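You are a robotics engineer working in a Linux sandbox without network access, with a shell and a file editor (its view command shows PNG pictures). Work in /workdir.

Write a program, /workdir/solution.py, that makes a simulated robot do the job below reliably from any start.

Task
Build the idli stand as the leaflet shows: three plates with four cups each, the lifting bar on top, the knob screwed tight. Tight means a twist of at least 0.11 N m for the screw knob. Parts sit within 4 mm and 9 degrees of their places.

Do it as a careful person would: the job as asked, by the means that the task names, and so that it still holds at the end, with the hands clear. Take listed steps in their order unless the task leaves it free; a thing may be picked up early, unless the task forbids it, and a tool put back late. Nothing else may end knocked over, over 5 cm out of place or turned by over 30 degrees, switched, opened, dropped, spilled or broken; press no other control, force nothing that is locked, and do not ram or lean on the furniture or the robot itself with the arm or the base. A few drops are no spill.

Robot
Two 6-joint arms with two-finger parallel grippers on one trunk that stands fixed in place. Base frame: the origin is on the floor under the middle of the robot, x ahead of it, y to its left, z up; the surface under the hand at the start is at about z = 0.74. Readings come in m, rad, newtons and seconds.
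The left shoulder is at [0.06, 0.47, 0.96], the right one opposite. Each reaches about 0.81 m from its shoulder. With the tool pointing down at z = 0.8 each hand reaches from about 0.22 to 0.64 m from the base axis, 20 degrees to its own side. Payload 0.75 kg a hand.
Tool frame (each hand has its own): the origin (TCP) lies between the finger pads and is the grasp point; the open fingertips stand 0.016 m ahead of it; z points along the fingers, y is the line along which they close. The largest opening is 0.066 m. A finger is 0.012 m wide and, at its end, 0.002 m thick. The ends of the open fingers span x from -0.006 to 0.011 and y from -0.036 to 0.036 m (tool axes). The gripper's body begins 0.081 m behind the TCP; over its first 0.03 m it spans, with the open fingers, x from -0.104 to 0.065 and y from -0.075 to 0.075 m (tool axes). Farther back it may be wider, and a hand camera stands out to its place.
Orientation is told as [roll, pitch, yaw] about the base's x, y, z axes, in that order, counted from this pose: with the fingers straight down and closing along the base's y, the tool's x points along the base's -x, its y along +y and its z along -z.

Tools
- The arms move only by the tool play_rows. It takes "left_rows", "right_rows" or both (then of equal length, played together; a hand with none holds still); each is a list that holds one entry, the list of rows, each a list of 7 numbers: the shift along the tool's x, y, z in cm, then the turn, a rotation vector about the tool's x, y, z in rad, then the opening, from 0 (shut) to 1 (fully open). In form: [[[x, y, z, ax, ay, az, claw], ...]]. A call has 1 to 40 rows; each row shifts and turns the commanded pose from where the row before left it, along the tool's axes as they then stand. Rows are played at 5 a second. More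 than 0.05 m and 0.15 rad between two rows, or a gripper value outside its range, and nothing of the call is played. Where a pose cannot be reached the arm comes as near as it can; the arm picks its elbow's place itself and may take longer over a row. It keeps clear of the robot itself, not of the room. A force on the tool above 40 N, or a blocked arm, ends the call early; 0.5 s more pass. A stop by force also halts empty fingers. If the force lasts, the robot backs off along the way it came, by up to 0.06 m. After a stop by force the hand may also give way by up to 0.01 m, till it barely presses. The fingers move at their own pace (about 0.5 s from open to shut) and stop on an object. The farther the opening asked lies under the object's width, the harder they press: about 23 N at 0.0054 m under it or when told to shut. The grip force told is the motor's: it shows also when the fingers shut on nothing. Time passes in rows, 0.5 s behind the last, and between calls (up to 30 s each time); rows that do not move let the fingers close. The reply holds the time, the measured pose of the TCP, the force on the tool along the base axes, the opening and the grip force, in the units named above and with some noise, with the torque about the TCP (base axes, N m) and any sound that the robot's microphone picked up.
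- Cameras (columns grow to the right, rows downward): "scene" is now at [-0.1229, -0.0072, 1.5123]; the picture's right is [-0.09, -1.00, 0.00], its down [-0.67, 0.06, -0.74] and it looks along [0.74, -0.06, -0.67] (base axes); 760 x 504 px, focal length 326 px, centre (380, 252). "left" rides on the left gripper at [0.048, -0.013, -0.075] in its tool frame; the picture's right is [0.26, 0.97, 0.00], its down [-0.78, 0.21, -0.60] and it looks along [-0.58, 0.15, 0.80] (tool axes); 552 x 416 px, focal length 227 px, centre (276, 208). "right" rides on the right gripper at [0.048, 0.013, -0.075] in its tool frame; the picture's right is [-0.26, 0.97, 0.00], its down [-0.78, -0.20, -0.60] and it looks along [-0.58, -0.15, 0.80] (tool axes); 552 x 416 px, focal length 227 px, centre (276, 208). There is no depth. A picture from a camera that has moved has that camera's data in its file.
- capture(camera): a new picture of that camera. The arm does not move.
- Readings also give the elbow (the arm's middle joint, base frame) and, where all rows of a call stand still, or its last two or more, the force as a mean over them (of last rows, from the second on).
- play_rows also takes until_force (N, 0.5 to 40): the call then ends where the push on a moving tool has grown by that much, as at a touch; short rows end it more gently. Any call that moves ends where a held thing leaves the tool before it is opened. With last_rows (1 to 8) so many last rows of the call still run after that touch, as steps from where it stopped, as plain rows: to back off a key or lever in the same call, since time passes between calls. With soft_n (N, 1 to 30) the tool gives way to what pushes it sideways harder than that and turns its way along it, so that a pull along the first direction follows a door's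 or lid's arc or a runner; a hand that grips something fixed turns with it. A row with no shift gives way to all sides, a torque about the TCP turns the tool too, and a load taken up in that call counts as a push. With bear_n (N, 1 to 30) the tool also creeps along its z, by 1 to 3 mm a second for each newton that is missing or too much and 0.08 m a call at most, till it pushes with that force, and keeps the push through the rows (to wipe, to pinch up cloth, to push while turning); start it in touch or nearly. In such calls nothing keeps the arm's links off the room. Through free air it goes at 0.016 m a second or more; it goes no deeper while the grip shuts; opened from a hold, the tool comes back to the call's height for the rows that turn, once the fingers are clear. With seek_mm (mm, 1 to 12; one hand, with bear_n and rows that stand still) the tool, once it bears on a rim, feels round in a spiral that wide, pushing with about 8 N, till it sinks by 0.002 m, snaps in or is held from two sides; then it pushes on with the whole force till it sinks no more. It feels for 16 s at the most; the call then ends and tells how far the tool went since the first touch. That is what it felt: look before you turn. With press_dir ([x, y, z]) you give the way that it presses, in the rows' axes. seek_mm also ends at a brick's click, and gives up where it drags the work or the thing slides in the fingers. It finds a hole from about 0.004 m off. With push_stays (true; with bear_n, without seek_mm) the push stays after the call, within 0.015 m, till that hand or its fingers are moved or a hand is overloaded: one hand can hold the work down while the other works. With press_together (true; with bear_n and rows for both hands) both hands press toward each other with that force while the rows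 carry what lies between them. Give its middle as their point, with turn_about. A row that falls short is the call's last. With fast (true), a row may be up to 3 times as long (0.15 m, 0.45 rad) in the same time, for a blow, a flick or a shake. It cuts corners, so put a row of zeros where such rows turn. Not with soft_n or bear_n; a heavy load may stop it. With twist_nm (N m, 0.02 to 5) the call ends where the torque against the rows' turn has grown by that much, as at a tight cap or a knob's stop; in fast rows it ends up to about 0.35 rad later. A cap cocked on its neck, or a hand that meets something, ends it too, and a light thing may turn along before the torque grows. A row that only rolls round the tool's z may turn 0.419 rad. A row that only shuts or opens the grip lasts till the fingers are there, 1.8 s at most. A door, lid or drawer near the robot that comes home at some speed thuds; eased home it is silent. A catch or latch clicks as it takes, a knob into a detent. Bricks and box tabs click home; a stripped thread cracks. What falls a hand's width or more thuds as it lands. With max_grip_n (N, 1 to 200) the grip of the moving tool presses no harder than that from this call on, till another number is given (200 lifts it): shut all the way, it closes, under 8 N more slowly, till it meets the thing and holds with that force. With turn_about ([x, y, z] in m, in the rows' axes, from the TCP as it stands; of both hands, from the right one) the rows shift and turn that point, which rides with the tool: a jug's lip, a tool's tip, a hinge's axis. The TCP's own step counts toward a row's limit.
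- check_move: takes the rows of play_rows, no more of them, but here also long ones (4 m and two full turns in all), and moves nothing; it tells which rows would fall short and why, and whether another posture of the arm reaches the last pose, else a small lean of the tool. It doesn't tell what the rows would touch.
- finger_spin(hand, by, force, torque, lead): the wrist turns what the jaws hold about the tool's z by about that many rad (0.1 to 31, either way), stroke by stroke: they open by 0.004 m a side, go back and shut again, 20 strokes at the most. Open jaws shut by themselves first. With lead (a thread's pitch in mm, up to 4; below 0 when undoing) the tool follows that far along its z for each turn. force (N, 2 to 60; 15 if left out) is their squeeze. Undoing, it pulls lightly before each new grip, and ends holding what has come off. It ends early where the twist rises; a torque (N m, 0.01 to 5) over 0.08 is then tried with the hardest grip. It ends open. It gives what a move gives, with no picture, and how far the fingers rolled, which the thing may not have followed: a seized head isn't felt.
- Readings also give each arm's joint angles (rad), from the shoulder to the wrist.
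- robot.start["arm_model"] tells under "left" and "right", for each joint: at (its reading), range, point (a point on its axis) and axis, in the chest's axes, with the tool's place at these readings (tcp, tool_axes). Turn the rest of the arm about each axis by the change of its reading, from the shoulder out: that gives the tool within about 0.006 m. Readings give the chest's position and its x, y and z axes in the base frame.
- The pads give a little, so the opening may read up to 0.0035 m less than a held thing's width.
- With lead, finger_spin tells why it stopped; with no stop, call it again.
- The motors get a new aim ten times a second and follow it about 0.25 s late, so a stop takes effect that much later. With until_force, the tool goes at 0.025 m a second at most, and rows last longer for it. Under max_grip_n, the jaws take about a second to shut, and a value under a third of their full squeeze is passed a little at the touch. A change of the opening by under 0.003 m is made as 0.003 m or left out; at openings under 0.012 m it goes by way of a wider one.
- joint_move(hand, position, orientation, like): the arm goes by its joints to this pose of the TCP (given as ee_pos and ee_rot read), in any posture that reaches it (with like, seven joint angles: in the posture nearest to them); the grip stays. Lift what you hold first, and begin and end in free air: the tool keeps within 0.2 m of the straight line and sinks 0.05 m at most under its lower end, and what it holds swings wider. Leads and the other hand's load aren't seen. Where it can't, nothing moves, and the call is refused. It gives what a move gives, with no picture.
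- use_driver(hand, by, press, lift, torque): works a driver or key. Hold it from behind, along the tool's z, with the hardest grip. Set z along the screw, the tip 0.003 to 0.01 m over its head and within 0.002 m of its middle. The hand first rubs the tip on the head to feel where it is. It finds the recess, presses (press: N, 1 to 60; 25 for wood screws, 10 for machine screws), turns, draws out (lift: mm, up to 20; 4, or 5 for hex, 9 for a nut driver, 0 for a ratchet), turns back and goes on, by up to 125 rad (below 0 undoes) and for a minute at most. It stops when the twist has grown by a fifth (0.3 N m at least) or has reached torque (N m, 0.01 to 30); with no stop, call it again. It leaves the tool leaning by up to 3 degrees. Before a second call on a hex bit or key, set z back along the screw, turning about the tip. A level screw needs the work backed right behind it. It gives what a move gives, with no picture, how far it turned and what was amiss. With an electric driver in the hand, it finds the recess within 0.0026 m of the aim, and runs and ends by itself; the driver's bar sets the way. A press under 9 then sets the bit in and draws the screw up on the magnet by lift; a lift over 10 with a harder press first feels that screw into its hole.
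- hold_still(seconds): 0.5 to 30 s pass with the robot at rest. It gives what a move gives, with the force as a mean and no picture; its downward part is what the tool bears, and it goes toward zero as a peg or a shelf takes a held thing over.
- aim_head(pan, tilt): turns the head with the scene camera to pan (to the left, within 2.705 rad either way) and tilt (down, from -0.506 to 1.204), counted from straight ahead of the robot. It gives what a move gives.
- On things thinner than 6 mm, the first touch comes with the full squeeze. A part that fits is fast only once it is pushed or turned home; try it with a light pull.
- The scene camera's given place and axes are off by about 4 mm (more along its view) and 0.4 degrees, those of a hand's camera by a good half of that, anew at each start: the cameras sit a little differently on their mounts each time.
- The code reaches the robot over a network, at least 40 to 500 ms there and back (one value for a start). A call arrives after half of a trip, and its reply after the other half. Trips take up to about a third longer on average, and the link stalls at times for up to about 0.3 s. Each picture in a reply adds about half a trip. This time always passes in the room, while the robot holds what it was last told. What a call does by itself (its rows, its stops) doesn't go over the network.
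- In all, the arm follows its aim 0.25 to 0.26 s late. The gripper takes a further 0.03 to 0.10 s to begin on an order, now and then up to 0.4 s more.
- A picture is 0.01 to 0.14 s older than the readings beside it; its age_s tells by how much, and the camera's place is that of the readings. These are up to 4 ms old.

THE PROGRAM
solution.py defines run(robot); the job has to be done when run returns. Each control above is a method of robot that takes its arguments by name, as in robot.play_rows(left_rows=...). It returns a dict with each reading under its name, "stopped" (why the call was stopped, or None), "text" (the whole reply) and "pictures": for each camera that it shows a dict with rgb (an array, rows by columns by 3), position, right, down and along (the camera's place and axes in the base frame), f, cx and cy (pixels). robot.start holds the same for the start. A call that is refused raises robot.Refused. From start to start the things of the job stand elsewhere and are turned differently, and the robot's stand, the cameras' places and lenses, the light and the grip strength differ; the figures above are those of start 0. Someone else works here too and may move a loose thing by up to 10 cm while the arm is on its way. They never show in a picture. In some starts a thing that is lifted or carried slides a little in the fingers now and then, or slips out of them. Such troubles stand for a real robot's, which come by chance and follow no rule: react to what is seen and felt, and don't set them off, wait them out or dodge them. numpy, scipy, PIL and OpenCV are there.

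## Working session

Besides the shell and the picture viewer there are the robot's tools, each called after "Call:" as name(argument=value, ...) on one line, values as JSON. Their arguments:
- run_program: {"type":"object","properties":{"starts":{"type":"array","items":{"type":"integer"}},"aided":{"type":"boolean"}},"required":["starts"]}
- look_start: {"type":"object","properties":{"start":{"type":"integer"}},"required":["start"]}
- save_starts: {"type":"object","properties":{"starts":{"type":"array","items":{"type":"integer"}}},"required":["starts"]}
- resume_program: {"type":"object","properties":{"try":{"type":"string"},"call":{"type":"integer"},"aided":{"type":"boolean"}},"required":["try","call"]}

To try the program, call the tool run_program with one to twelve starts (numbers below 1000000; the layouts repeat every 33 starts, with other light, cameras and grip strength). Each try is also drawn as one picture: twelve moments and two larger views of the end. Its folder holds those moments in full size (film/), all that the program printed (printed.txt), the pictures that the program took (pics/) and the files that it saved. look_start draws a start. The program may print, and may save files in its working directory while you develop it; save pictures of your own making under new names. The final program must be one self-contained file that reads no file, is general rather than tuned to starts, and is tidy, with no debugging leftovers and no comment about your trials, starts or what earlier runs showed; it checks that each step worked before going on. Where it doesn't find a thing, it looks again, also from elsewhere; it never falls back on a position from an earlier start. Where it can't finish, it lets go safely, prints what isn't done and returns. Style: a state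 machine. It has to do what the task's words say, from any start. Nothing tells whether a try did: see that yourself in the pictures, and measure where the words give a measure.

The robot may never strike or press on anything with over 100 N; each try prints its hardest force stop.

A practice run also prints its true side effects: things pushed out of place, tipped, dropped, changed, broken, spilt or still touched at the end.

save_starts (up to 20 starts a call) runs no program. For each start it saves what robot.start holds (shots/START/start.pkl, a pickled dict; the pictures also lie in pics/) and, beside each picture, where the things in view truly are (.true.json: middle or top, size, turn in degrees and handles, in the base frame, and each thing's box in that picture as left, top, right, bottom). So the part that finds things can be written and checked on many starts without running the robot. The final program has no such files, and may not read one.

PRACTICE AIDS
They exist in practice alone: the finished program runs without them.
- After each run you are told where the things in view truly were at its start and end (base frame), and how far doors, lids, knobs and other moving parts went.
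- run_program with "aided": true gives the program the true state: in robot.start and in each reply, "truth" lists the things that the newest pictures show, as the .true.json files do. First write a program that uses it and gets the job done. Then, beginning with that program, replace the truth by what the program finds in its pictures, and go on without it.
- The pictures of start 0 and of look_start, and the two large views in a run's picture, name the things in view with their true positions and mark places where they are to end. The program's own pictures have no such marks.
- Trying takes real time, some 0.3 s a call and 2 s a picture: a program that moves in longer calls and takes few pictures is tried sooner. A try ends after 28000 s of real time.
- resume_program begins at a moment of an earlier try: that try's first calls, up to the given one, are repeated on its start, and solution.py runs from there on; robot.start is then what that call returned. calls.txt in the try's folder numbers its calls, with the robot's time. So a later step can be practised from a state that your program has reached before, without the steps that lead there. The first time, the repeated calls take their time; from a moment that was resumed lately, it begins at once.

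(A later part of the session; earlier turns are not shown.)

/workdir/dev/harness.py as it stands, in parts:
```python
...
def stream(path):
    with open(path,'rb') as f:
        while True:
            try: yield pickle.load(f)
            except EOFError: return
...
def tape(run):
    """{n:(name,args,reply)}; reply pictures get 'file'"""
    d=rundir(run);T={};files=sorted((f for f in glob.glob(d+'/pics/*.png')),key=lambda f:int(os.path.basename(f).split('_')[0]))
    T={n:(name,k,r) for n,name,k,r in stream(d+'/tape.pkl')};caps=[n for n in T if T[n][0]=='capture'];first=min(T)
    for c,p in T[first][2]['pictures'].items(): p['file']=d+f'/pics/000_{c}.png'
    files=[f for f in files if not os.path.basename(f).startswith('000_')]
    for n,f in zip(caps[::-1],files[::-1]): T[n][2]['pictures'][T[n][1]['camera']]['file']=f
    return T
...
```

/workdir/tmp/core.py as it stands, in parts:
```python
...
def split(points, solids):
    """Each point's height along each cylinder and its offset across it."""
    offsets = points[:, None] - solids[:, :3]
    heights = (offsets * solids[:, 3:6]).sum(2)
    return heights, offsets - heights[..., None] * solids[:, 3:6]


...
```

View /workdir/tmp/a.png

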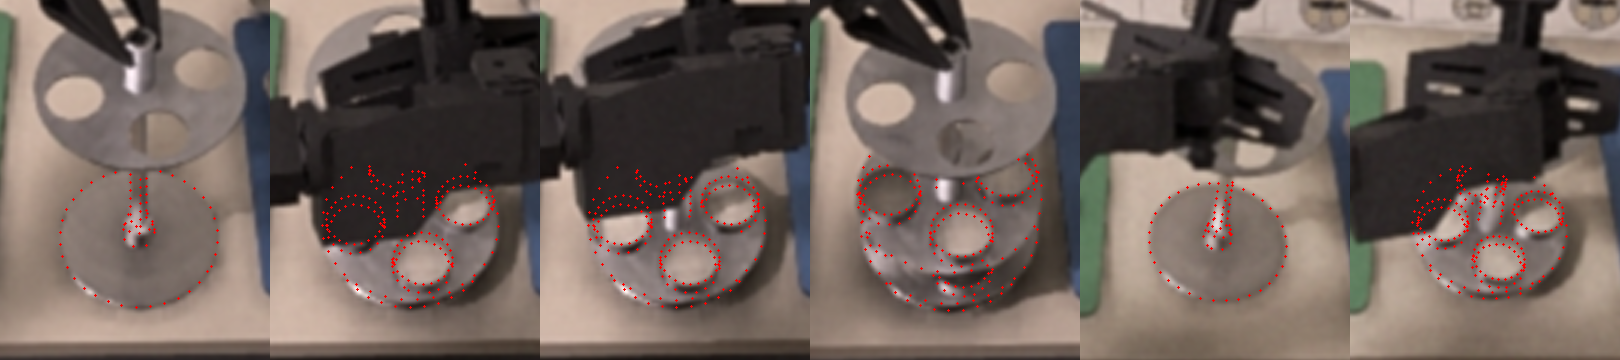

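```bash
cd /workdir && awk '$1>=326 && $1<=372' runs/018_start3/log.txt | cut -c1-125 > tmp/x.txt; python - <<'EOF'
import sys;sys.path[:0]=['/workdir/dev'];import harness as H,numpy as np
L={}
for l in open('/workdir/tmp/x.txt'): L.setdefault(int(l.split()[0]),[]).append(' '.join(l.split()[2:]))
for n,name,k,r in H.stream('/workdir/runs/018_start3/tape.pkl'):
    if 330<=n<=368 and not isinstance(r,str):
        t={x['name'].split()[-1]:x for x in r.get('truth') or []};b,s=t.get('bar'),t.get('stand')
        print(n,(np.round((np.array(b['centre'])-s['centre'])*1e3+[0,0,95]).astype(int),b['yaw']-s['yaw'],b['tilt'],s['centre'][:2]) if b and s else '',' | '.join(L.get(n,[]))[:110])
EOF
```

```text
330  look l B4:79 P3:57/2.0 K5:56 c12?:38/8.1 c11?:23/5.7 c14?:27/10.8 c10?:-22/1.2 c6?:-41/1.7
331  move l 0.022 miss [-2.2 0.1 -0.7] [-0. 0.6 -0.1] F [ 1.3 -0.7 2.9]
332 (array([ -4,  -8, 213]), -76.0, 1, [0.348, -0.019]) look l B4:72 C12:83/9.8 C17:61/11.2 C15:82/21.1 | carry -> thread cpu 1.4 gap 22.4 F [ 1.3 -0.7 2.9]
333 (array([ -2,  -8, 207]), -73.0, 1, [0.348, -0.019]) move l 0.004 miss [-1.3 1.2 0.7] [-0. 0. -0.3] F [ 4.8 -5.6 -0.5]
334 (array([ -1,  -8, 205]), -72.0, 1, [0.348, -0.019]) move l 0.004 miss [-0.6 0.4 -0.7] [ 0.1 0.2 -0. ] F [-4.6 4.6 -1.2]
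335 (array([ -2, -12, 200]), -74.0, 7, [0.348, -0.019]) move l 0.004 miss [-1.2 -3.5 10.6] [-1.5 0. -0. ] F [ 0.4 -0.1 9.8]
336 (array([ -2,  -8, 211]), -74.0, 8, [0.348, -0.019]) move l 0.006 miss [-1.3 0.4 -0.4] [-0. 0.2 -0.1] F [-0.8 -0.3 -3.9]
337 (array([ -2,  -9, 212]), -74.0, 8, [0.348, -0.019]) look l B4:74 C12:84/2.9 C15:81 c17?:41/4.1
338 (array([  1, -10, 208]), -72.0, 2, [0.348, -0.019]) move l 0.004 miss [-1.1 -1.3 0.8] [-0.2 0.2 -0. ] F [ 4.7 -6.2 -0.5]
339 (array([  3,  -8, 205]), -72.0, 2, [0.348, -0.019]) move l 0.004 miss [ 0. 0.5 -0.3] [ 0. -0.5 -0.2] F [ 2.5 -2.9 1. ]
340 (array([  2,  -9, 206]), -72.0, 2, [0.348, -0.019]) move l 0.004 miss [-0.5 -0.3 0.1] [0. 0.3 0.2] F [-3.2 2.6 -1.1]
341 (array([  4, -11, 201]), -71.0, 4, [0.348, -0.019]) move l 0.004 miss [ 0.9 -2.6 10.7] [-1.2 0.2 0.8] F [ 0.5 -0.2 10.6]
342 (array([ -2,  -9, 212]), -72.0, 5, [0.348, -0.019]) move l 0.006 miss [-1.3 0.1 0.5] [-0.2 0.1 -0.2] F [-0.4 -0.4 -3.8]
343 (array([ -2,  -9, 213]), -72.0, 5, [0.348, -0.019]) look l P3:64/4.9 B4:81 C12:79/4.6 C15:80/5.6 C17:73/6.2
344 (array([ -3,  -3, 208]), -77.0, 2, [0.348, -0.019]) move l 0.004 miss [-0.1 -0.4 0.8] [ 0.2 -0. 0.2] F [ 1.1 -0.1 1.2]
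345 (array([ -3,  -2, 206]), -77.0, 1, [0.348, -0.019]) move l 0.004 miss [-0.7 0.8 -0.1] [-0.2 0.2 -0.1] F [ 0.5 -1. 1.7]
346 (array([ -2,  -3, 205]), -77.0, 2, [0.348, -0.019]) move l 0.004 miss [ 0.8 -0.1 -1. ] [0.1 0.1 0.1] F [-2.5 2.3 0.8]
347 (array([ -3,  -3, 207]), -77.0, 1, [0.348, -0.019]) move l 0.004 miss [-0.8 -0.8 1.5] [-0.2 -0.1 -0. ] F [ 5.1 -4.8 -1.2]
348 (array([ -2,  -2, 207]), -77.0, 1, [0.348, -0.019]) move l 0.004 miss [0.3 0.5 1.1] [-0.2 -0.2 -0.2] F [0.3 0.3 1.2]
349 (array([ -2,  -2, 190]), -77.0, 1, [0.348, -0.019]) move l 0.004 miss [0.7 0.3 0.3] [-0.1 0.1 -0.2] F [1. 0.4 1.9]
350 (array([  2,  -4, 184]), -77.0, 3, [0.348, -0.019]) move l 0.004 miss [ 1.4 0.8 12.9] [-0.9 0.1 0.4] F [-3.5 10.5 12.6]
351 (array([  1,  -3, 184]), -72.0, 4, [0.348, -0.019]) move l 0.004 miss [ 1.2 1.3 12.2] [-0.9 -0.3 0.1] F [-0.6 8. 5.7]
352 (array([  1,  -3, 183]), -84.0, 4, [0.348, -0.02]) move l 0.004 miss [ 1.1 0.1 11.7] [-0.9 -0.1 0.1] F [-7.9 12.8 10.9]
353 (array([  1,  -3, 182]), -90.0, 4, [0.348, -0.019]) move l 0.004 miss [ 0.3 0.8 10.5] [-0.7 -0.1 0.2] F [-7.1 12.6 10.3]
354 (array([  1,  -2, 183]), -67.0, 4, [0.347, -0.021]) move l 0.004 miss [ 0.1 0.1 11.8] [-0.8 -0.9 -0.6] F [0. 3.5 4.2]
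355 (array([  1,  -1, 183]), -62.0, 5, [0.347, -0.021]) move l 0.004 miss [-0.6 0.5 11.6] [-0.6 -0.6 -0.4] F [-2.1 5.9 4.4]
356 (array([  0,  -2, 180]), -96.0, 8, [0.347, -0.021]) move l 0.004 miss [-1.1 0.4 8.5] [-0.5 0.2 0.3] F [-9.2 12.5 8.9] | thread RAISED Trouble('the bore does not p
357 (array([  0,  -2, 213]), -96.0, 8, [0.347, -0.021]) move l 0.007 miss [ 0.4 0.3 -2.1] [0.2 0.3 0.2] F [-0.7 0.1 -3.7] | recover -> carry cpu 0.0
358 (array([  0,  -2, 213]), -96.0, 8, [0.347, -0.021]) look l P3:70/2.5 B4:49/2.2 C15:76/4.2 C17:77/3.5
359 (array([  1,  -3, 215]), -80.0, 3, [0.347, -0.021]) move l 0.022 miss [ 0.7 -1.6 0.3] [-0.1 0. -0.1] F [ 5.5 -3.7 -1.3]
360 (array([  1,  -3, 215]), -80.0, 3, [0.347, -0.021]) look l B4:70 C15:79/1.5 C17:82/6.2 | carry -> thread cpu 1.0 gap 22.0 F [ 5.5 -3.7 -1.3]
361 (array([  1,  -2, 209]), -79.0, 2, [0.347, -0.021]) move l 0.004 miss [ 0.2 -0.7 1.1] [0. 0.3 0. ] F [ 4.8 -5.3 -1.1]
362 (array([  1,  -2, 208]), -79.0, 2, [0.347, -0.021]) move l 0.004 miss [-0.1 -0.1 1.2] [-0.1 0.2 -0. ] F [ 4.2 -4.6 -1.3]
363 (array([  0,  -2, 188]), -79.0, 2, [0.347, -0.021]) move l 0.004 miss [-0.6 -0.1 -2.4] [-0.1 0.1 -0. ] F [0.2 0.2 2.3]
364 (array([  1,  -2, 182]), -79.0, 3, [0.347, -0.021]) move l 0.004 miss [-0.1 -0. 10.8] [-1.1 -0.5 0.2] F [-3.2 8.8 13.4]
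365 (array([  1,  -1, 182]), -73.0, 2, [0.347, -0.021]) move l 0.004 miss [-0.4 0.3 10.8] [-0.9 -0.2 0.2] F [1.5 4.9 6.7]
366 (array([  1,  -2, 182]), -86.0, 2, [0.347, -0.021]) move l 0.004 miss [-0.2 -0.3 9.7] [-1. -0.3 -0.1] F [-7.6 11.2 10.5]
367 (array([  0,  -2, 181]), -91.0, 3, [0.347, -0.021]) move l 0.004 miss [-0.3 -0.4 9.3] [-0.7 -0.3 -0. ] F [-8. 11. 9.2]
368 (array([  0,  -1, 181]), -68.0, 3, [0.347, -0.021]) move l 0.004 miss [-1.2 0.4 9.3] [-0.7 -0.3 -0. ] F [0.2 2.3 4.3]
```

```bash
cd /workdir; wc -l src/*.py dev/*.py; ls runs | tail -20
```

```text
   186 src/a_base.py
   163 src/b_shapes.py
   191 src/c_vision.py
   167 src/d_estimate.py
   180 src/e_room.py
   323 src/f_arm.py
   197 src/g_plan.py
   523 src/h_job.py
     5 dev/ed.py
    33 dev/ex.py
    78 dev/fit0.py
   129 dev/harness.py
    38 dev/kin.py
    29 dev/lib.py
    14 dev/mont.py
    12 dev/moves.py
    13 dev/plot.py
    30 dev/rec.py
    13 dev/show.py
     6 dev/stub.py
    14 dev/zoom.py
  2344 total
009_start4
010_start1
010_start9
011_start3
012_start10
012_start3
013_start10
013_start3
014_start4
014_start9
015_start9
016_start9
017_start3
017_start4
017_start6
017_start7
018_start3
018_start4
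018_start6
018_start7
```

```bash
cd /workdir; cat src/a_base.py src/b_shapes.py
```

```text
"""Builds the idli stand: three plates with four cups each, the lifting bar and the knob.

The parts are found by fitting their outlines to the pictures.  The same fits calibrate the arms, whose
readings are some degrees off.  A state machine (Job) takes the leaflet's steps in order and looks at the
result of each before it goes on.
"""
from dataclasses import dataclass
from functools import lru_cache
from itertools import product

import cv2
import numpy as np
from scipy.spatial.transform import Rotation

MM = 1e-3
DEG = np.pi / 180
UP = np.array([0., 0., 1.])
TABLE = 0.74
MAT = TABLE + 9 * MM


# ---------------------------------------------------------------- geometry

def unit(v):
    return v / np.maximum(np.linalg.norm(v, axis=-1, keepdims=True), 1e-12)


def wrap(angle, period=2 * np.pi):
    return (angle + period / 2) % period - period / 2


def toward(heading):
    return np.array([np.cos(heading), np.sin(heading), 0.])


def bearing(v):
    return np.arctan2(v[1], v[0])


def skew(v):
    return np.array([[0, -v[2], v[1]], [v[2], 0, -v[0]], [-v[1], v[0], 0]])


def turn(vector):
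    return cv2.Rodrigues(np.array(vector, float))[0]


def turn_vector(R):
    return Rotation.from_matrix(R).as_rotvec()


def ry(angle):
    c, s = np.cos(angle), np.sin(angle)
    return np.array([[c, 0, s], [0, 1, 0], [-s, 0, c]])


def rz(angle):
    c, s = np.cos(angle), np.sin(angle)
    return np.array([[c, -s, 0], [s, c, 0], [0, 0, 1]])


class Pose:
    """A place p with axes R."""

    def __init__(self, p=(0, 0, 0), R=np.eye(3)):
        self.p, self.R = np.array(p, float), R

    def __matmul__(self, other):
        return Pose(self.p + self.R @ other.p, self.R @ other.R)

    def __add__(self, shift):
        return Pose(self.p + shift, self.R)

    def __sub__(self, other):
        """The shift and the turn (six numbers, outer axes) that lead from other to this pose."""
        return np.r_[self.p - other.p, turn_vector(self.R @ other.R.T)]

    def moved(self, twist):
        return Pose(self.p + twist[:3], turn(twist[3:]) @ self.R)

    def inverse(self):
        return Pose(-self.p @ self.R, self.R.T)

    def outer(self, points):
        return self.p + np.asarray(points) @ self.R.T

    def inner(self, points):
        return (points - self.p) @ self.R

    @property
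    def axis(self):
        return self.R[:, 2]

    @property
    def yaw(self):
        return bearing(self.R[:, 0])

    @property
    def tilt(self):
        return np.arccos(np.clip(self.R[2, 2], -1, 1))


def carried(origin, point):
    """Matrix that restates a twist about origin as a twist about point."""
    matrix = np.eye(6)
    matrix[:3, 3:] = -skew(point - origin)
    return matrix


def both(R):
    return np.kron(np.eye(2), R)


# ---------------------------------------------------------------- kinematics

DOWN = np.diag([-1., 1., -1.])
UPPER_ARM, FOREARM, HAND = np.array([0.05955, 0, 0.3]), 0.3, 0.2


def tool_axes(heading, lean):
    """Axes of a tool that closes level and whose fingers lean from straight down toward a heading."""
    return rz(heading) @ ry(-lean) @ DOWN


class Chain:
    """The joints of one arm."""

    def __init__(self, side):
        self.sign = 1 if side == 'right' else -1
        self.shoulder = np.array([0.06, -0.47 * self.sign, 0.96])

    def links(self, q):
        """The tool's pose, a point on each joint's axis, and those axes."""
        s = self.sign
        upper = rz(s * q[0]) @ ry(q[1])
        lower = upper @ ry(q[2])
        rolled = lower @ rz(s * q[3])
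        tool = rolled @ ry(q[4]) @ rz(s * q[5])
        elbow = self.shoulder + upper @ UPPER_ARM
        wrist = elbow + FOREARM * lower[:, 2]
        points = np.array([self.shoulder, self.shoulder, elbow, wrist, wrist, wrist])
        axes = np.array([s * UP, upper[:, 1], upper[:, 1], s * lower[:, 2], rolled[:, 1], s * tool[:, 2]])
        return Pose(wrist + HAND * tool[:, 2], tool), points, axes

    def pose(self, q):
        return self.links(q)[0]

    def jacobian(self, q):
        tool, points, axes = self.links(q)
        return np.r_[np.cross(axes, tool.p - points).T, axes.T]

    def torques(self, q, load):
        """The torques that the links' weight and a load (kg) in the hand put on the joints."""
        tool, points, axes = self.links(q)
        centres = np.array([(points[0] + points[2]) / 2, (points[2] + points[3]) / 2,
                            points[3] + 0.09 * tool.axis, tool.p])
        borne = np.array([1.0, 0.9, 0.9, load]) * (np.array([1, 2, 5, 5]) >= np.arange(6)[:, None])
        moments = borne @ centres - borne.sum(1)[:, None] * points
        return 9.81 * (axes[:, 1] * moments[:, 0] - axes[:, 0] * moments[:, 1])

    def solve(self, pose):
        """The joint angles that give this pose with the elbow up and the wrist not flipped, or None."""
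        s, length = self.sign, np.linalg.norm(UPPER_ARM)
        w = pose.p - HAND * pose.axis - self.shoulder
        cosine = (w @ w - length ** 2 - FOREARM ** 2) / (2 * length * FOREARM)
        if abs(cosine) > 1:
            return None
        bend, crank = np.arccos(cosine), np.arctan2(UPPER_ARM[0], UPPER_ARM[2])
        shoulder = (np.arctan2(np.hypot(w[0], w[1]), w[2]) - crank
                    - np.arctan2(FOREARM * np.sin(bend), length + FOREARM * cosine))
        M = (rz(bearing(w)) @ ry(shoulder + bend + crank)).T @ pose.R
        return np.array([s * bearing(w), shoulder, bend + crank, s * np.arctan2(M[1, 2], M[0, 2]),
                         np.arccos(np.clip(M[2, 2], -1, 1)), s * np.arctan2(M[2, 1], -M[2, 0])])


# A finger as three convex pieces (mm, tool axes, y counted outward from the half opening).
FINGER = [MM * np.array(piece) for piece in (
    [[x, y, 16] for x in (-1.5, 7.5) for y in (0, 2)] + [[19.5, y, -37] for y in (3, 22)]
    + [[x, y, -61] for x in (-27, 19) for y in (7, 26)],
    [[17 + 10 * np.cos(a), y, -50.5 + 10 * np.sin(a)] for a in np.arange(8) * np.pi / 4 for y in (6, 26)],
    [[x, y, z] for x in (-27, 19) for y in (7, 26) for z in (-61, -81)])]


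def fingers(gap):
    return [(piece + [0, gap / 2, 0]) * [1, side, 1] for piece in FINGER for side in (1, -1)]


# ---------------------------------------------------------------- the parts' shapes

def cylinders(pose, solids):
    """Rows of middle, axis, radius and half height for solids given as x, y, radius, bottom, top."""
    middles = pose.outer(np.c_[solids[:, :2], solids[:, 3:].mean(1)])
    return np.c_[middles, np.tile(pose.axis, (len(solids), 1)), solids[:, 2], (solids[:, 4] - solids[:, 3]) / 2]


def split(points, solids):
    """Each point's height along each cylinder and its offset across it."""
    offsets = points[:, None] - solids[:, :3]
    heights = (offsets * solids[:, 3:6]).sum(2)
    return heights, offsets - heights[..., None] * solids[:, 3:6]


def hidden(points, eye, solids, skin):
    """Tells which points are hidden from the eye by cylinders made smaller by skin."""
    (h0, r0), (h1, r1) = split(points, solids), split(eye[None], solids)
    half, rise, run = solids[:, 7] - skin, h1 - h0 + 1e-12, r1 - r0
    a, b = (-half - h0) / rise, (half - h0) / rise
    enter, leave = np.maximum(np.minimum(a, b), 0), np.minimum(np.maximum(a, b), 1)
    nearest = np.clip(-(r0 * run).sum(2) / ((run * run).sum(2) + 1e-12), enter, leave)
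    inside = np.linalg.norm(r0 + nearest[..., None] * run, axis=2) < solids[:, 6] - skin
    return (inside & (enter < leave)).any(1)


def clearance(points, solids):
    """Each point's distance from the nearest cylinder, below zero inside."""
    heights, across = split(points, solids)
    a, b = np.linalg.norm(across, axis=2) - solids[:, 6], np.abs(heights) - solids[:, 7]
    return (np.hypot(np.maximum(a, 0), np.maximum(b, 0)) + np.minimum(np.maximum(a, b), 0)).min(1)


def ring(radius, z, count, weight=1., x=0., y=0.):
    """Rows of point, tangent and weight along a level circle (mm)."""
    a = (np.arange(count) + 0.5) * 2 * np.pi / count
    return np.c_[x + radius * np.cos(a), y + radius * np.sin(a), z + 0 * a, -np.sin(a), np.cos(a), 0 * a, weight + 0 * a]


def line(start, end, count, weight=1.):
    span = np.subtract(end, start)
    points = start + (np.arange(count)[:, None] + 0.5) / count * span
    return np.c_[points, np.tile([*unit(span), weight], (count, 1))]


def square(half, z, count, weight=1.):
    corners = [rz(k * np.pi / 2) @ [half, half, z] for k in range(5)]
    return np.concatenate([line(a, b, count, weight) for a, b in zip(corners, corners[1:])])


@dataclass(eq=False)
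class Shape:
    """A kind of part, in mm, with the origin under its middle."""

    name: str
    period: float       # the turn after which it looks the same, 0 if it is round
    mass: float
    edges: list         # fixed curves
    solids: list        # x, y, radius, bottom, top of cylinders that hide edges and have to be kept clear of
    slop: tuple         # how far a fit may be off for want of a better model: mm, tilt and turn in degrees
    sure: float         # the quality from which on a fit counts
    cones: list = ()    # bottom radius, bottom, top radius, top, points, weight
    boxes: list = ()    # middle, half sizes, spacing of points, weight of inner edges
    sunk: list = ()     # curves inside, seen through the open top
    tilts: tuple = (0,)
    dark: bool = False

    def __post_init__(self):
        self.edges, self.solids = np.concatenate(self.edges), MM * np.array(self.solids, float)
        self.height = self.solids[:, 4].max()
        self.radius = (np.hypot(*self.solids[:, :2].T) + self.solids[:, 2]).max()

    def lowest(self, pose):
        solids = cylinders(pose, self.solids)
        return (solids[:, 2] - solids[:, 7] * abs(pose.axis[2]) - solids[:, 6] * np.sin(pose.tilt)).min()

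    def resting(self, place, R):
        """The pose with these axes in which the part lies on a surface, its middle over place."""
        pose = Pose(place - self.height / 2 * R[:, 2], R)
        return pose + (place[2] - self.lowest(pose)) * UP

    def attitudes(self, tilt):
        """Axes for all the ways in which the part may be turned at a tilt (degrees)."""
        turns = np.arange(0, self.period or 0.1, 7.5 * DEG) if tilt % 180 == 0 else np.arange(16) * np.pi / 8
        return [rz(angle) @ ry(tilt * DEG) for angle in turns]

    def flanks(self, eye):
        for r0, z0, r1, z1, count, weight in self.cones:
            level = r0 + (r1 - r0) * (eye[2] - z0) / (z1 - z0)
            if abs(level) < np.hypot(eye[0], eye[1]):
                for side in (1, -1):
                    out = toward(bearing(eye) + side * np.arccos(level / np.hypot(eye[0], eye[1])))
                    yield line(r0 * out + z0 * UP, r1 * out + z1 * UP, count, weight)

    def box_edges(self, eye):
        for middle, half, spacing, inner in self.boxes:
            for along in range(3):
                a, b, span = (along + 1) % 3, (along + 2) % 3, np.eye(3)[along] * (half[along] - 1)
                for i, j in ((1, 1), (1, -1), (-1, 1), (-1, -1)):
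                    faces = int(i * (eye[a] - middle[a]) > half[a]) + int(j * (eye[b] - middle[b]) > half[b])
                    count = int(2 * half[along] / spacing)
                    if faces and count:
                        centre = middle + i * half[a] * np.eye(3)[a] + j * half[b] * np.eye(3)[b]
                        yield line(centre - span, centre + span, count, 1. if faces == 1 else inner)

    def sunk_edges(self, eye):
        top = self.height / MM
        for rows in self.sunk if eye[2] > top else ():
            exits = rows[:, :2] + (eye[:2] - rows[:, :2]) * (top - rows[:, 2:3]) / (eye[2] - rows[:, 2:3])
            yield rows[np.linalg.norm(exits, axis=1) < 0.9 * self.radius / MM]

    def outline(self, pose, eye):
        """Points, tangents and weights of the edges that the part at this pose shows to the eye."""
        local, solids = pose.inner(eye), cylinders(Pose(), self.solids)
        rows = np.concatenate([self.edges, *self.flanks(local / MM), *self.box_edges(local / MM)])
        if self.dark:
            rays = unit(MM * rows[:, :3] - local)
            behind, aside = MM * rows[:, :3] + 0.03 * rays, 2.2 * MM * unit(np.cross(rays, rows[:, 3:6]))
            rows[hidden(behind + aside, local, solids, 0) & hidden(behind - aside, local, solids, 0), 6] *= 0.15
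        rows = np.concatenate([rows[~hidden(MM * rows[:, :3], local, solids, 0.4 * MM)], *self.sunk_edges(local / MM)])
        return pose.outer(MM * rows[:, :3]), rows[:, 3:6] @ pose.R.T, rows[:, 6]


class Stack:
    """Parts that are put together, as one shape with the first one's origin."""

    def __init__(self, parts):
        self.members = [(part.shape, parts[0].pose().inverse() @ part.pose()) for part in parts]
        self.height, self.dark = parts[0].shape.height, False

    def outline(self, pose, eye):
        solids, shown = [cylinders(pose @ local, shape.solids) for shape, local in self.members], []
        for k, (shape, local) in enumerate(self.members):
            edges = shape.outline(pose @ local, eye)
            covered = hidden(edges[0], eye, np.concatenate([np.zeros((0, 8)), *solids[:k], *solids[k + 1:]]), -0.5 * MM)
            shown.append([column[~covered] for column in edges])
        return [np.concatenate(column) for column in zip(*shown)]


HOLES = [48 * toward(np.pi / 4 + k * np.pi / 2) for k in range(4)]

STAND = Shape('stand', np.pi / 2, 0, slop=(0.25, 0.2, 8), sure=0.45,
              edges=[ring(69.7, 4.6, 72), ring(11.7, 25, 16, 0.6), ring(14, 6.6, 16, 0.6), square(4.9, 183, 2, 0.7)],
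              solids=[(0, 0, 69.7, 0, 4.6), (0, 0, 12, 4, 25), (0, 0, 5.2, 24, 183), (0, 0, 3, 182, 202)],
              cones=[(14, 7, 11.7, 25, 4, 0.7), (2.9, 188, 2.9, 201, 4, 1), (4.9, 183, 2.9, 188, 2, 0.7)],
              boxes=[((0, 0, 104), (4.9, 4.9, 79), 6, 0.6)])
PLATE = Shape('plate', np.pi / 2, 0.05, slop=(0.25, 0.3, 0.2), sure=0.5,
              edges=[ring(76, 3, 72), square(5.3, 50, 2), ring(11, 50, 14, 0.5)] + [ring(20.5, 3, 24, 1, x, y) for x, y, _ in HOLES],
              solids=[(0, 0, 76, 0, 3), (0, 0, 11, 2, 50)],
              cones=[(11, 5, 11, 48, 8, 1)])
CUP = Shape('cup', 0, 0.02, slop=(0.3, 1, 1), sure=0.5, tilts=(0, 64, 180),
            edges=[ring(24.15, 32, 48), ring(24.5, 18, 36, 0.4), ring(16.8, 1.6, 24, 0.5)], sunk=[ring(21.5, 22, 40, 0.7)],
            solids=[(0, 0, 24.5, 18, 32), (0, 0, 18.3, 8, 19), (0, 0, 16.7, 0, 9)],
            cones=[(24.5, 18, 24.5, 32, 5, 1), (16.8, 1.6, 20.1, 18, 5, 0.8)])
BAR = Shape('bar', np.pi, 0.02, slop=(0.4, 2, 0.5), sure=0.4, dark=True,
            edges=[ring(11.7, 13, 20), ring(11.7, 0, 20), square(5.3, 13, 3, 1.5)],
            solids=[(0, 0, 11.7, 0, 13)] + [(x, 0, 7.5, 2, 11.5) for x in (-41, -32, -23, -14, 14, 23, 32, 41)],
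            boxes=[((x, 0, 6.8), (18, 8.1, 5), 3, 0.3) for x in (-29.4, 29.4)])
KNOB = Shape('knob', 0, 0.01, slop=(0.4, 2, 1), sure=0.39, tilts=(0, 70, 180), dark=True,
             edges=[ring(14, 26, 32), ring(16, 22, 32), ring(16, 11, 32), ring(8.3, 0, 16, 0.7)],
             solids=[(0, 0, 16, 11, 22), (0, 0, 14, 21, 26), (0, 0, 8.3, 0, 12)],
             cones=[(16, 11, 16, 22, 4, 1), (16, 22, 14, 26, 2, 1), (8.3, 0, 8.3, 11, 3, 1)])
```

```bash
cd /workdir; cat src/c_vision.py src/d_estimate.py
```

```text
# ---------------------------------------------------------------- pictures

def sample(image, pixels):
    """Interpolated values of an image at an array (rows, columns, 2) of places, zero outside."""
    pixels = np.clip(pixels, -9, 9999).astype(np.float32)
    return np.concatenate([cv2.remap(image, pixels[k:k + 30000], None, cv2.INTER_LINEAR)
                           for k in range(0, len(pixels), 30000)])


def picture_pose(picture):
    u, _, v = np.linalg.svd(np.array([picture['right'], picture['down'], picture['along']]).T)
    return Pose(picture['position'], u @ v)


class Fit:
    """A part's pose in one picture: how well it fits, and the equations rows @ twist = values that it gives."""

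    def __init__(self, pose, quality=0., share=0., weight=0., rows=None, values=None):
        self.pose, self.quality, self.share, self.rows, self.values = pose, quality, share, rows, values
        self.evidence = quality * np.sqrt(weight)


class View:
    """A picture, with the best known pose of its camera."""

    def __init__(self, picture, camera):
        self.camera, self.pose = camera, camera.pose()
        self.focal, self.centre = picture['f'], np.array([picture['cx'], picture['cy']]) - 0.5
        image = np.asarray(picture['rgb'], np.float32)
        self.image = cv2.GaussianBlur(image * (180 / np.percentile(image, 80)), (0, 0), 0.7)
        self.free = np.ones(image.shape[:2], np.float32)
        for piece in camera.blinds():
            pixels = cv2.convexHull(self.project(piece).astype(np.int32))
            cv2.fillConvexPoly(self.free, pixels, 0)
            cv2.polylines(self.free, [pixels], True, 0, 13)
        self.blacks = cv2.dilate(self.free * (self.image.max(2) < 85), np.ones((7, 7)))
        gx, gy = cv2.Sobel(self.image, -1, 1, 0) / 8, cv2.Sobel(self.image, -1, 0, 1) / 8
        tensor = cv2.GaussianBlur(np.dstack([(gx * gx).sum(2), (gy * gy).sum(2), (gx * gy).sum(2)]), (0, 0), 0.6)
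        energy = tensor[..., 0] + tensor[..., 1]
        self.noise = np.sqrt(np.percentile(energy, 35))
        broad = sum((cv2.GaussianBlur(g, (0, 0), 2.5) ** 2).sum(2) for g in (gx, gy))
        sharp = np.maximum(np.sqrt(energy) - 0.85 * np.sqrt(broad), 0) ** 2
        strength = self.free * sharp / (sharp + (0.6 + 1.3 * self.noise) ** 2) / (energy + 1e-6)
        directions = np.dstack([tensor[..., 0] - tensor[..., 1], 2 * tensor[..., 2]]) * strength[..., None]
        self.directions = {0: directions.astype(np.float32)}

    def project(self, points):
        local = self.pose.inner(points)
        return local[..., :2] / np.maximum(local[..., 2:], 0.004) * self.focal + self.centre

    def slopes(self, points, origin):
        """How the points' pixels move with a twist about origin: an array (point, 2, 6)."""
        local = self.pose.inner(points)
        depth = np.maximum(local[:, 2], 0.004)[:, None, None]
        shift = (self.pose.R.T[:2] - local[:, :2, None] / depth * self.pose.axis) * self.focal / depth
        return np.concatenate([shift, np.cross((points - origin)[:, None], shift)], axis=2)

    def visible(self, shape, pose, solids):
        """Points, pixels, normals and weights of the part's edges in sight, and their share of all its edges."""
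        points, tangents, weights = shape.outline(pose, self.pose.p)
        pixels = self.project(points)
        keep = (sample(self.free, pixels[None])[0] > 0.99) & (self.pose.inner(points)[:, 2] > 0.02)
        if keep.any() and len(solids):
            keep[keep] = ~hidden(points[keep] + 0.004 * unit(self.pose.p - points[keep]), self.pose.p, solids, -0.3 * MM)
        along = unit(self.project(points + 1e-4 * tangents) - pixels)
        return points[keep], pixels[keep], along[keep, ::-1] * [1, -1], weights[keep], weights @ keep / weights.sum()

    def agreement(self, pixels, normals, blur=0):
        """For each pixel of each set: 1 where it lies on an edge across its normal, 0 where on none."""
        if blur not in self.directions:
            self.directions[blur] = cv2.GaussianBlur(self.directions[0], (0, 0), blur)
        doubled = np.c_[normals[:, 0] ** 2 - normals[:, 1] ** 2, 2 * normals[:, 0] * normals[:, 1]]
        return np.einsum('spk,pk->sp', sample(self.directions[blur], pixels), doubled)

    def quality(self, pixels, normals, weights):
        """The mean agreement of an outline, counting most the direction in which it agrees least."""
        agreement, ways = self.agreement(pixels[None], normals)[0], np.arange(8) * np.pi / 8
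        shares = ((normals @ [np.cos(ways), np.sin(ways)]) ** 2 + 0.03) * weights[:, None]
        return (agreement @ shares / shares.sum(0)).min()

    def edges(self, pixels, normals, reach):
        """The offset of the likeliest edge along each normal, and how far to trust it."""
        steps = np.arange(-reach - 1, reach + 1.01, 0.5)
        path = pixels[:, None] + steps[:, None] * normals[:, None]
        profile = sample(self.image, path)
        slope = np.linalg.norm(profile[:, 2:] - profile[:, :-2], axis=2)
        peaks = (slope[:, 1:-1] > slope[:, :-2]) & (slope[:, 1:-1] >= slope[:, 2:])
        merit = peaks * np.minimum(slope[:, 1:-1], 25) * np.exp(-(steps[2:-2] / reach) ** 2)
        best, every = merit.argmax(1), np.arange(len(pixels))
        a, b, c = (slope[every, best + k] for k in range(3))
        offsets = steps[best + 2] + 0.25 * (a - c) / np.minimum(a - 2 * b + c, -1e-6)
        trust = np.clip((b - 1.5 * self.noise) / (2 + 3 * self.noise), 0, 1) * (merit.max(1) > 0)
        return np.clip(offsets, -reach, reach), trust * (sample(self.free, path).min(1) > 0.99)

    def refine(self, shape, pose, doubt, solids, reaches=(3, 2, 2, 1.5, 1.5)):
        """Draws the outline onto the picture's edges; doubt is the covariance of the pose that it starts from."""
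        start, firmness = pose, np.linalg.inv(doubt)
        for reach in reaches:
            points, pixels, normals, weights, share = self.visible(shape, pose, solids)
            if len(points) < 10:
                return Fit(pose)
            offsets, trust = self.edges(pixels, normals, reach)
            rows = np.einsum('pk,pkj->pj', normals, self.slopes(points, pose.p))
            span = np.linalg.norm(np.ptp(pixels, axis=0))
            trust *= weights * min(1, span / len(points), 60 / len(points)) / 0.45 ** 2
            pull, step = firmness @ (start - pose), np.zeros(6)
            for softness in (reach, 0.5 * reach, 0.35 * reach):
                w = trust / (1 + ((offsets - rows @ step) / softness) ** 2) ** 2
                information, drive = rows.T @ (w[:, None] * rows), rows.T @ (w * offsets)
                step = np.linalg.solve(information + firmness, drive + pull)
            pose = pose.moved(step)
        quality = self.quality(pixels + self.slopes(points, pose.p) @ step, normals, weights)
        return Fit(pose, quality, share, weights.sum(), np.sqrt(w)[:, None] * rows, np.sqrt(w) * (offsets - rows @ step))

    def best_shifts(self, pixels, normals, weights, slopes, doubt, count):
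        """Some unlike changes of unknowns, drawn from doubt, that lay the pixels onto edges; the best first."""
        def ranked(mean, spread, draws):
            tried = random.multivariate_normal(mean, spread, draws, check_valid='ignore')
            moves = np.tensordot(tried, slopes, (1, 2))
            scores = self.agreement(pixels + moves, normals, 3 if moves.std(0).mean() > 4 else 1.5) @ weights
            return tried[np.argsort(-scores)], scores.max()

        def apart(changes, other):
            return np.abs(np.einsum('sj,pj->sp', changes - other, across)).mean(1)

        random, across, found = np.random.default_rng(0), np.einsum('pk,pkj->pj', normals, slopes), []
        drawn = ranked(np.zeros(len(doubt)), doubt, 2000)[0][:120]
        seeds = drawn
        while len(seeds) and len(found) < count:
            best, seeds = drawn[np.argsort(apart(drawn, seeds[0]))[:8]], seeds[apart(seeds, seeds[0]) > 2.5]
            mean = best[0]
            for draws in (300, 200, 200):
                tried, score = ranked(mean, 1.2 * np.cov(best.T) + 0.005 * doubt, draws)
                best, mean = tried[:10], tried[:4].mean(0)
            found.append((score, mean))
        return [mean for _, mean in sorted(found, key=lambda item: -item[0])]

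    def locate(self, shape, pose, doubt, solids):
        """The best fit of a part that is expected at pose."""
        def worth(fit):
            return fit.evidence - 0.04 * (fit.pose - pose) @ np.linalg.solve(doubt, fit.pose - pose)

        fits = [self.refine(shape, pose, doubt, solids)]
        points, pixels, normals, weights, _ = self.visible(shape, pose, solids)
        if len(points) >= 10:
            slopes = self.slopes(points, pose.p)
            scatter = np.sqrt(np.einsum('pki,ij,pkj->p', slopes, doubt, slopes).mean())
            if fits[0].quality < 0.6 or scatter > 4:
                shifts = self.best_shifts(pixels, normals, weights, slopes, doubt, 4 if scatter > 4 else 1)
                fits += [self.refine(shape, pose.moved(shift), doubt, solids) for shift in shifts]
            if scatter > 4:
                for start in (pose, max(fits, key=worth).pose):
                    fits.append(self.refine(shape, start, doubt, solids, (12, 8, 5, 3, 2, 2, 1.5)))
        return max(fits, key=worth)

    def colour(self, points):
        return sample(self.image, self.project(points)[None])[0]

    def has_tone(self, shape, pose):
        """Tells whether the picture is as black, or as pale, as the part is where it would cover it."""
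        around = [0.4 * shape.radius * toward(k * np.pi / 2) + 0.7 * shape.height * UP for k in range(4) if shape is not BAR]
        points = np.r_[cylinders(pose, shape.solids)[:, :3], pose.outer(np.reshape(around, (-1, 3)))]
        colours = self.colour(points)
        if shape.dark:
            return np.mean(colours.max(1) < 95) > 0.75
        return np.mean((colours.min(1) > 45) & (np.ptp(colours, axis=1) < 0.45 * colours.max(1))) > 0.4

    def scan(self, shape, poses, half, count):
        """The likeliest places of a part within half (m) to each side of any of the poses, best first."""
        found = []
        for pose in poses:
            step = max(2 * MM, 1.2 * np.linalg.norm(pose.p - self.pose.p) / self.focal)
            ticks = np.arange(-half, half + step, step)
            shifts = np.stack(np.meshgrid(ticks, ticks, [0]), -1).reshape(-1, 3)
            middles = self.project(pose.outer(shape.height / 2 * UP) + shifts)[None]
            worth_it = (sample(self.blacks if shape.dark else self.free, middles)[0] > 0.5)
            if not worth_it.any():
                continue
            points, _, normals, weights, share = self.visible(shape, pose + shifts[worth_it].mean(0), [])
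            if share < 0.2:
                continue
            some, scores = slice(None, None, 1 + len(points) // 56), np.zeros(len(shifts), np.float32)
            offsets = shifts[worth_it] - shifts[worth_it].mean(0)
            local = np.float32(self.pose.inner(points[some])) + np.float32(offsets @ self.pose.R)[:, None]
            pixels = local[..., :2] * (self.focal / np.maximum(local[..., 2:], 0.004)) + np.float32(self.centre)
            scores[worth_it] = self.agreement(pixels, normals[some], 0.8) @ weights[some] / weights[some].sum()
            grid = scores.reshape(len(ticks), -1)
            peaks = np.flatnonzero((grid == cv2.dilate(grid, np.ones((7, 7)))) & (grid > 0.12))
            found += [(scores[k], pose + shifts[k]) for k in peaks[np.argsort(-scores[peaks])[:3]]]
        return [pose for _, pose in sorted(found, key=lambda item: -item[0])[:count]]

# ---------------------------------------------------------------- what is known about the room and the arms

def spread(*sigmas):
    """Covariance of a pose from the standard deviations of x, y, z (mm) and of the turns about them (degrees)."""
    return np.diag((np.array(sigmas) * np.repeat([MM, DEG], 3)) ** 2)


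class Estimate:
    """One Kalman filter over the arms' errors, the cameras' mounts and the parts' poses."""

    def __init__(self):
        self.covariance, self.members = np.zeros((0, 0)), []

    def enrol(self, member, doubt):
        member.span = slice(len(self.covariance), len(self.covariance) + len(doubt))
        self.covariance = np.pad(self.covariance, (0, len(doubt)))
        self.members.append(member)
        self.fade(member.span, 0, doubt)

    def fade(self, span, keep, added):
        self.covariance[span] *= keep
        self.covariance[:, span] *= keep
        self.covariance[span, span] += added

    def blank(self):
        return np.zeros((6, len(self.covariance)))

    def correct(self, rows, values, limit):
        """Takes in rows @ change = values (unit noise), unless that is more surprising than limit."""
        cross = self.covariance @ rows.T
        inverse = np.linalg.inv(rows @ cross + np.eye(len(values)))
        if values @ inverse @ values > limit:
            return False
        change = cross @ inverse @ values
        self.covariance -= cross @ inverse @ cross.T
        self.covariance = (self.covariance + self.covariance.T) / 2
        for member in self.members:
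            member.adjust(change[member.span])
        return True


class Wrist:
    """Where an arm's tool truly is, given its joint readings.

    The unknowns are the joints' zero errors, their bending under load, a shift of the whole arm, and a small
    rest that changes with the posture.
    """

    REST = spread(0.45, 0.45, 0.45, 0.15, 0.15, 0.15)

    def __init__(self, estimate, chain, q):
        self.estimate, self.chain, self.q, self.seen_at, self.load = estimate, chain, q, q, 0.
        self.errors = np.zeros(19)
        sigmas = np.r_[DEG * np.array([0.6, 0.5, 0.5, 2, 2, 4]), 0.001, 0.0015, 0.004, 0.004, [2.5 * MM] * 3]
        estimate.enrol(self, np.diag(np.r_[sigmas ** 2, np.diag(self.REST)]))

    def adjust(self, change):
        self.errors += change

    def slack(self, q):
        return self.errors[:6] + np.r_[0, self.errors[6:10], 0] * self.chain.torques(q, self.load)

    def pose(self, q=None):
        q = self.q if q is None else q
        return (self.chain.pose(q + self.slack(q)) + self.errors[10:13]).moved(self.errors[13:])

    def reading(self, pose):
        """The joint readings at which the tool truly has this pose, or None."""
        q = self.chain.solve(pose.moved(-self.errors[13:]) + -self.errors[10:13])
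        return None if q is None else q - self.slack(q - self.errors[:6])

    def slopes(self, point):
        jacobian, matrix = self.chain.jacobian(self.q + self.slack(self.q)), self.estimate.blank()
        bending = (jacobian * self.chain.torques(self.q, self.load))[:, 1:5]
        matrix[:, self.span] = carried(self.pose().p, point) @ np.c_[jacobian, bending, np.eye(6, 3), np.eye(6)]
        return matrix

    def age(self):
        """Lets the posture's own error fade by how far the arm has moved since its last picture."""
        keep = np.exp(-0.05 - np.linalg.norm(self.q - self.seen_at) / 0.6)
        self.errors[13:] *= keep
        self.estimate.fade(slice(self.span.stop - 6, self.span.stop), keep, (1 - keep ** 2) * self.REST)
        self.seen_at = self.q


class Body:
    """Something with an estimated pose, at rest in the room or riding on a carrier (a wrist or another body)."""

    def __init__(self, estimate, local, doubt, carrier=None):
        self.estimate, self.local, self.carrier = estimate, local, carrier
        estimate.enrol(self, doubt)

    def adjust(self, change):
        self.local = self.local.moved(change)

    def frame(self):
        return self.carrier.pose() if self.carrier else Pose()

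    def pose(self):
        return self.frame() @ self.local

    def slopes(self, point):
        matrix = self.carrier.slopes(point) if self.carrier else self.estimate.blank()
        matrix[:, self.span] = carried(self.pose().p, point) @ both(self.frame().R)
        return matrix

    def reset(self, pose, doubt, carrier=None):
        """Forgets all about the body but that it is near this pose."""
        self.carrier = carrier
        self.local = self.frame().inverse() @ pose
        self.estimate.fade(self.span, 0, both(self.frame().R.T) @ doubt @ both(self.frame().R))

    def loosen(self, doubt):
        self.estimate.fade(self.span, 1, both(self.frame().R.T) @ doubt @ both(self.frame().R))


class Camera(Body):
    gap = None

    def blinds(self):
        """Convex pieces that stand in the camera's way."""
        return [self.frame().outer(piece) for piece in fingers(self.gap)] if self.carrier else []


class Part(Body):
    def __init__(self, estimate, shape):
        super().__init__(estimate, Pose(), np.eye(6))
        self.shape, self.known, self.proven, self.failed_grips = shape, False, False, []

    def middle(self):
        return self.pose().outer(self.shape.height / 2 * UP)

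    def solids(self):
        return cylinders(self.pose(), self.shape.solids)

    def rides_on(self, other):
        return self is other or isinstance(self.carrier, Part) and self.carrier.rides_on(other)

    def relative_slopes(self, camera):
        point = self.pose().p
        return self.slopes(point) - camera.slopes(point)

    def doubt(self, camera):
        """Covariance of the pose as this camera would see it."""
        slopes = self.relative_slopes(camera)
        return slopes @ self.estimate.covariance @ slopes.T

    def take_in(self, fit, view, limit):
        """Uses a fit to improve all estimates; refuses one that contradicts them."""
        pose = self.pose()
        found = self.nearest_twin(view.camera.pose() @ view.pose.inverse() @ fit.pose)
        u, strengths, v = np.linalg.svd(fit.rows, full_matrices=False)
        rows = strengths[:, None] * v
        (shift, tilt, spin), ray = self.shape.slop, self.middle() - view.pose.p
        depth = np.r_[ray * np.linalg.norm(ray) * 0.25 / (view.focal * self.shape.radius), 0, 0, 0]
        slop = spread(shift, shift, shift, tilt, tilt, spin) + np.outer(depth, depth)
        soften = np.linalg.inv(np.linalg.cholesky(np.eye(6) + rows @ slop @ rows.T))
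        values = u.T @ fit.values + rows @ (found - pose)
        return self.estimate.correct(soften @ rows @ self.relative_slopes(view.camera), soften @ values, limit)

    def nearest_twin(self, pose):
        """Of the poses in which the part looks the same as in this one, the nearest to its own."""
        M = pose.R.T @ self.pose().R
        angle, period = np.arctan2(M[1, 0] - M[0, 1], M[0, 0] + M[1, 1]), self.shape.period
        return Pose(pose.p, pose.R @ rz(np.round(angle / period) * period if period else angle))
```

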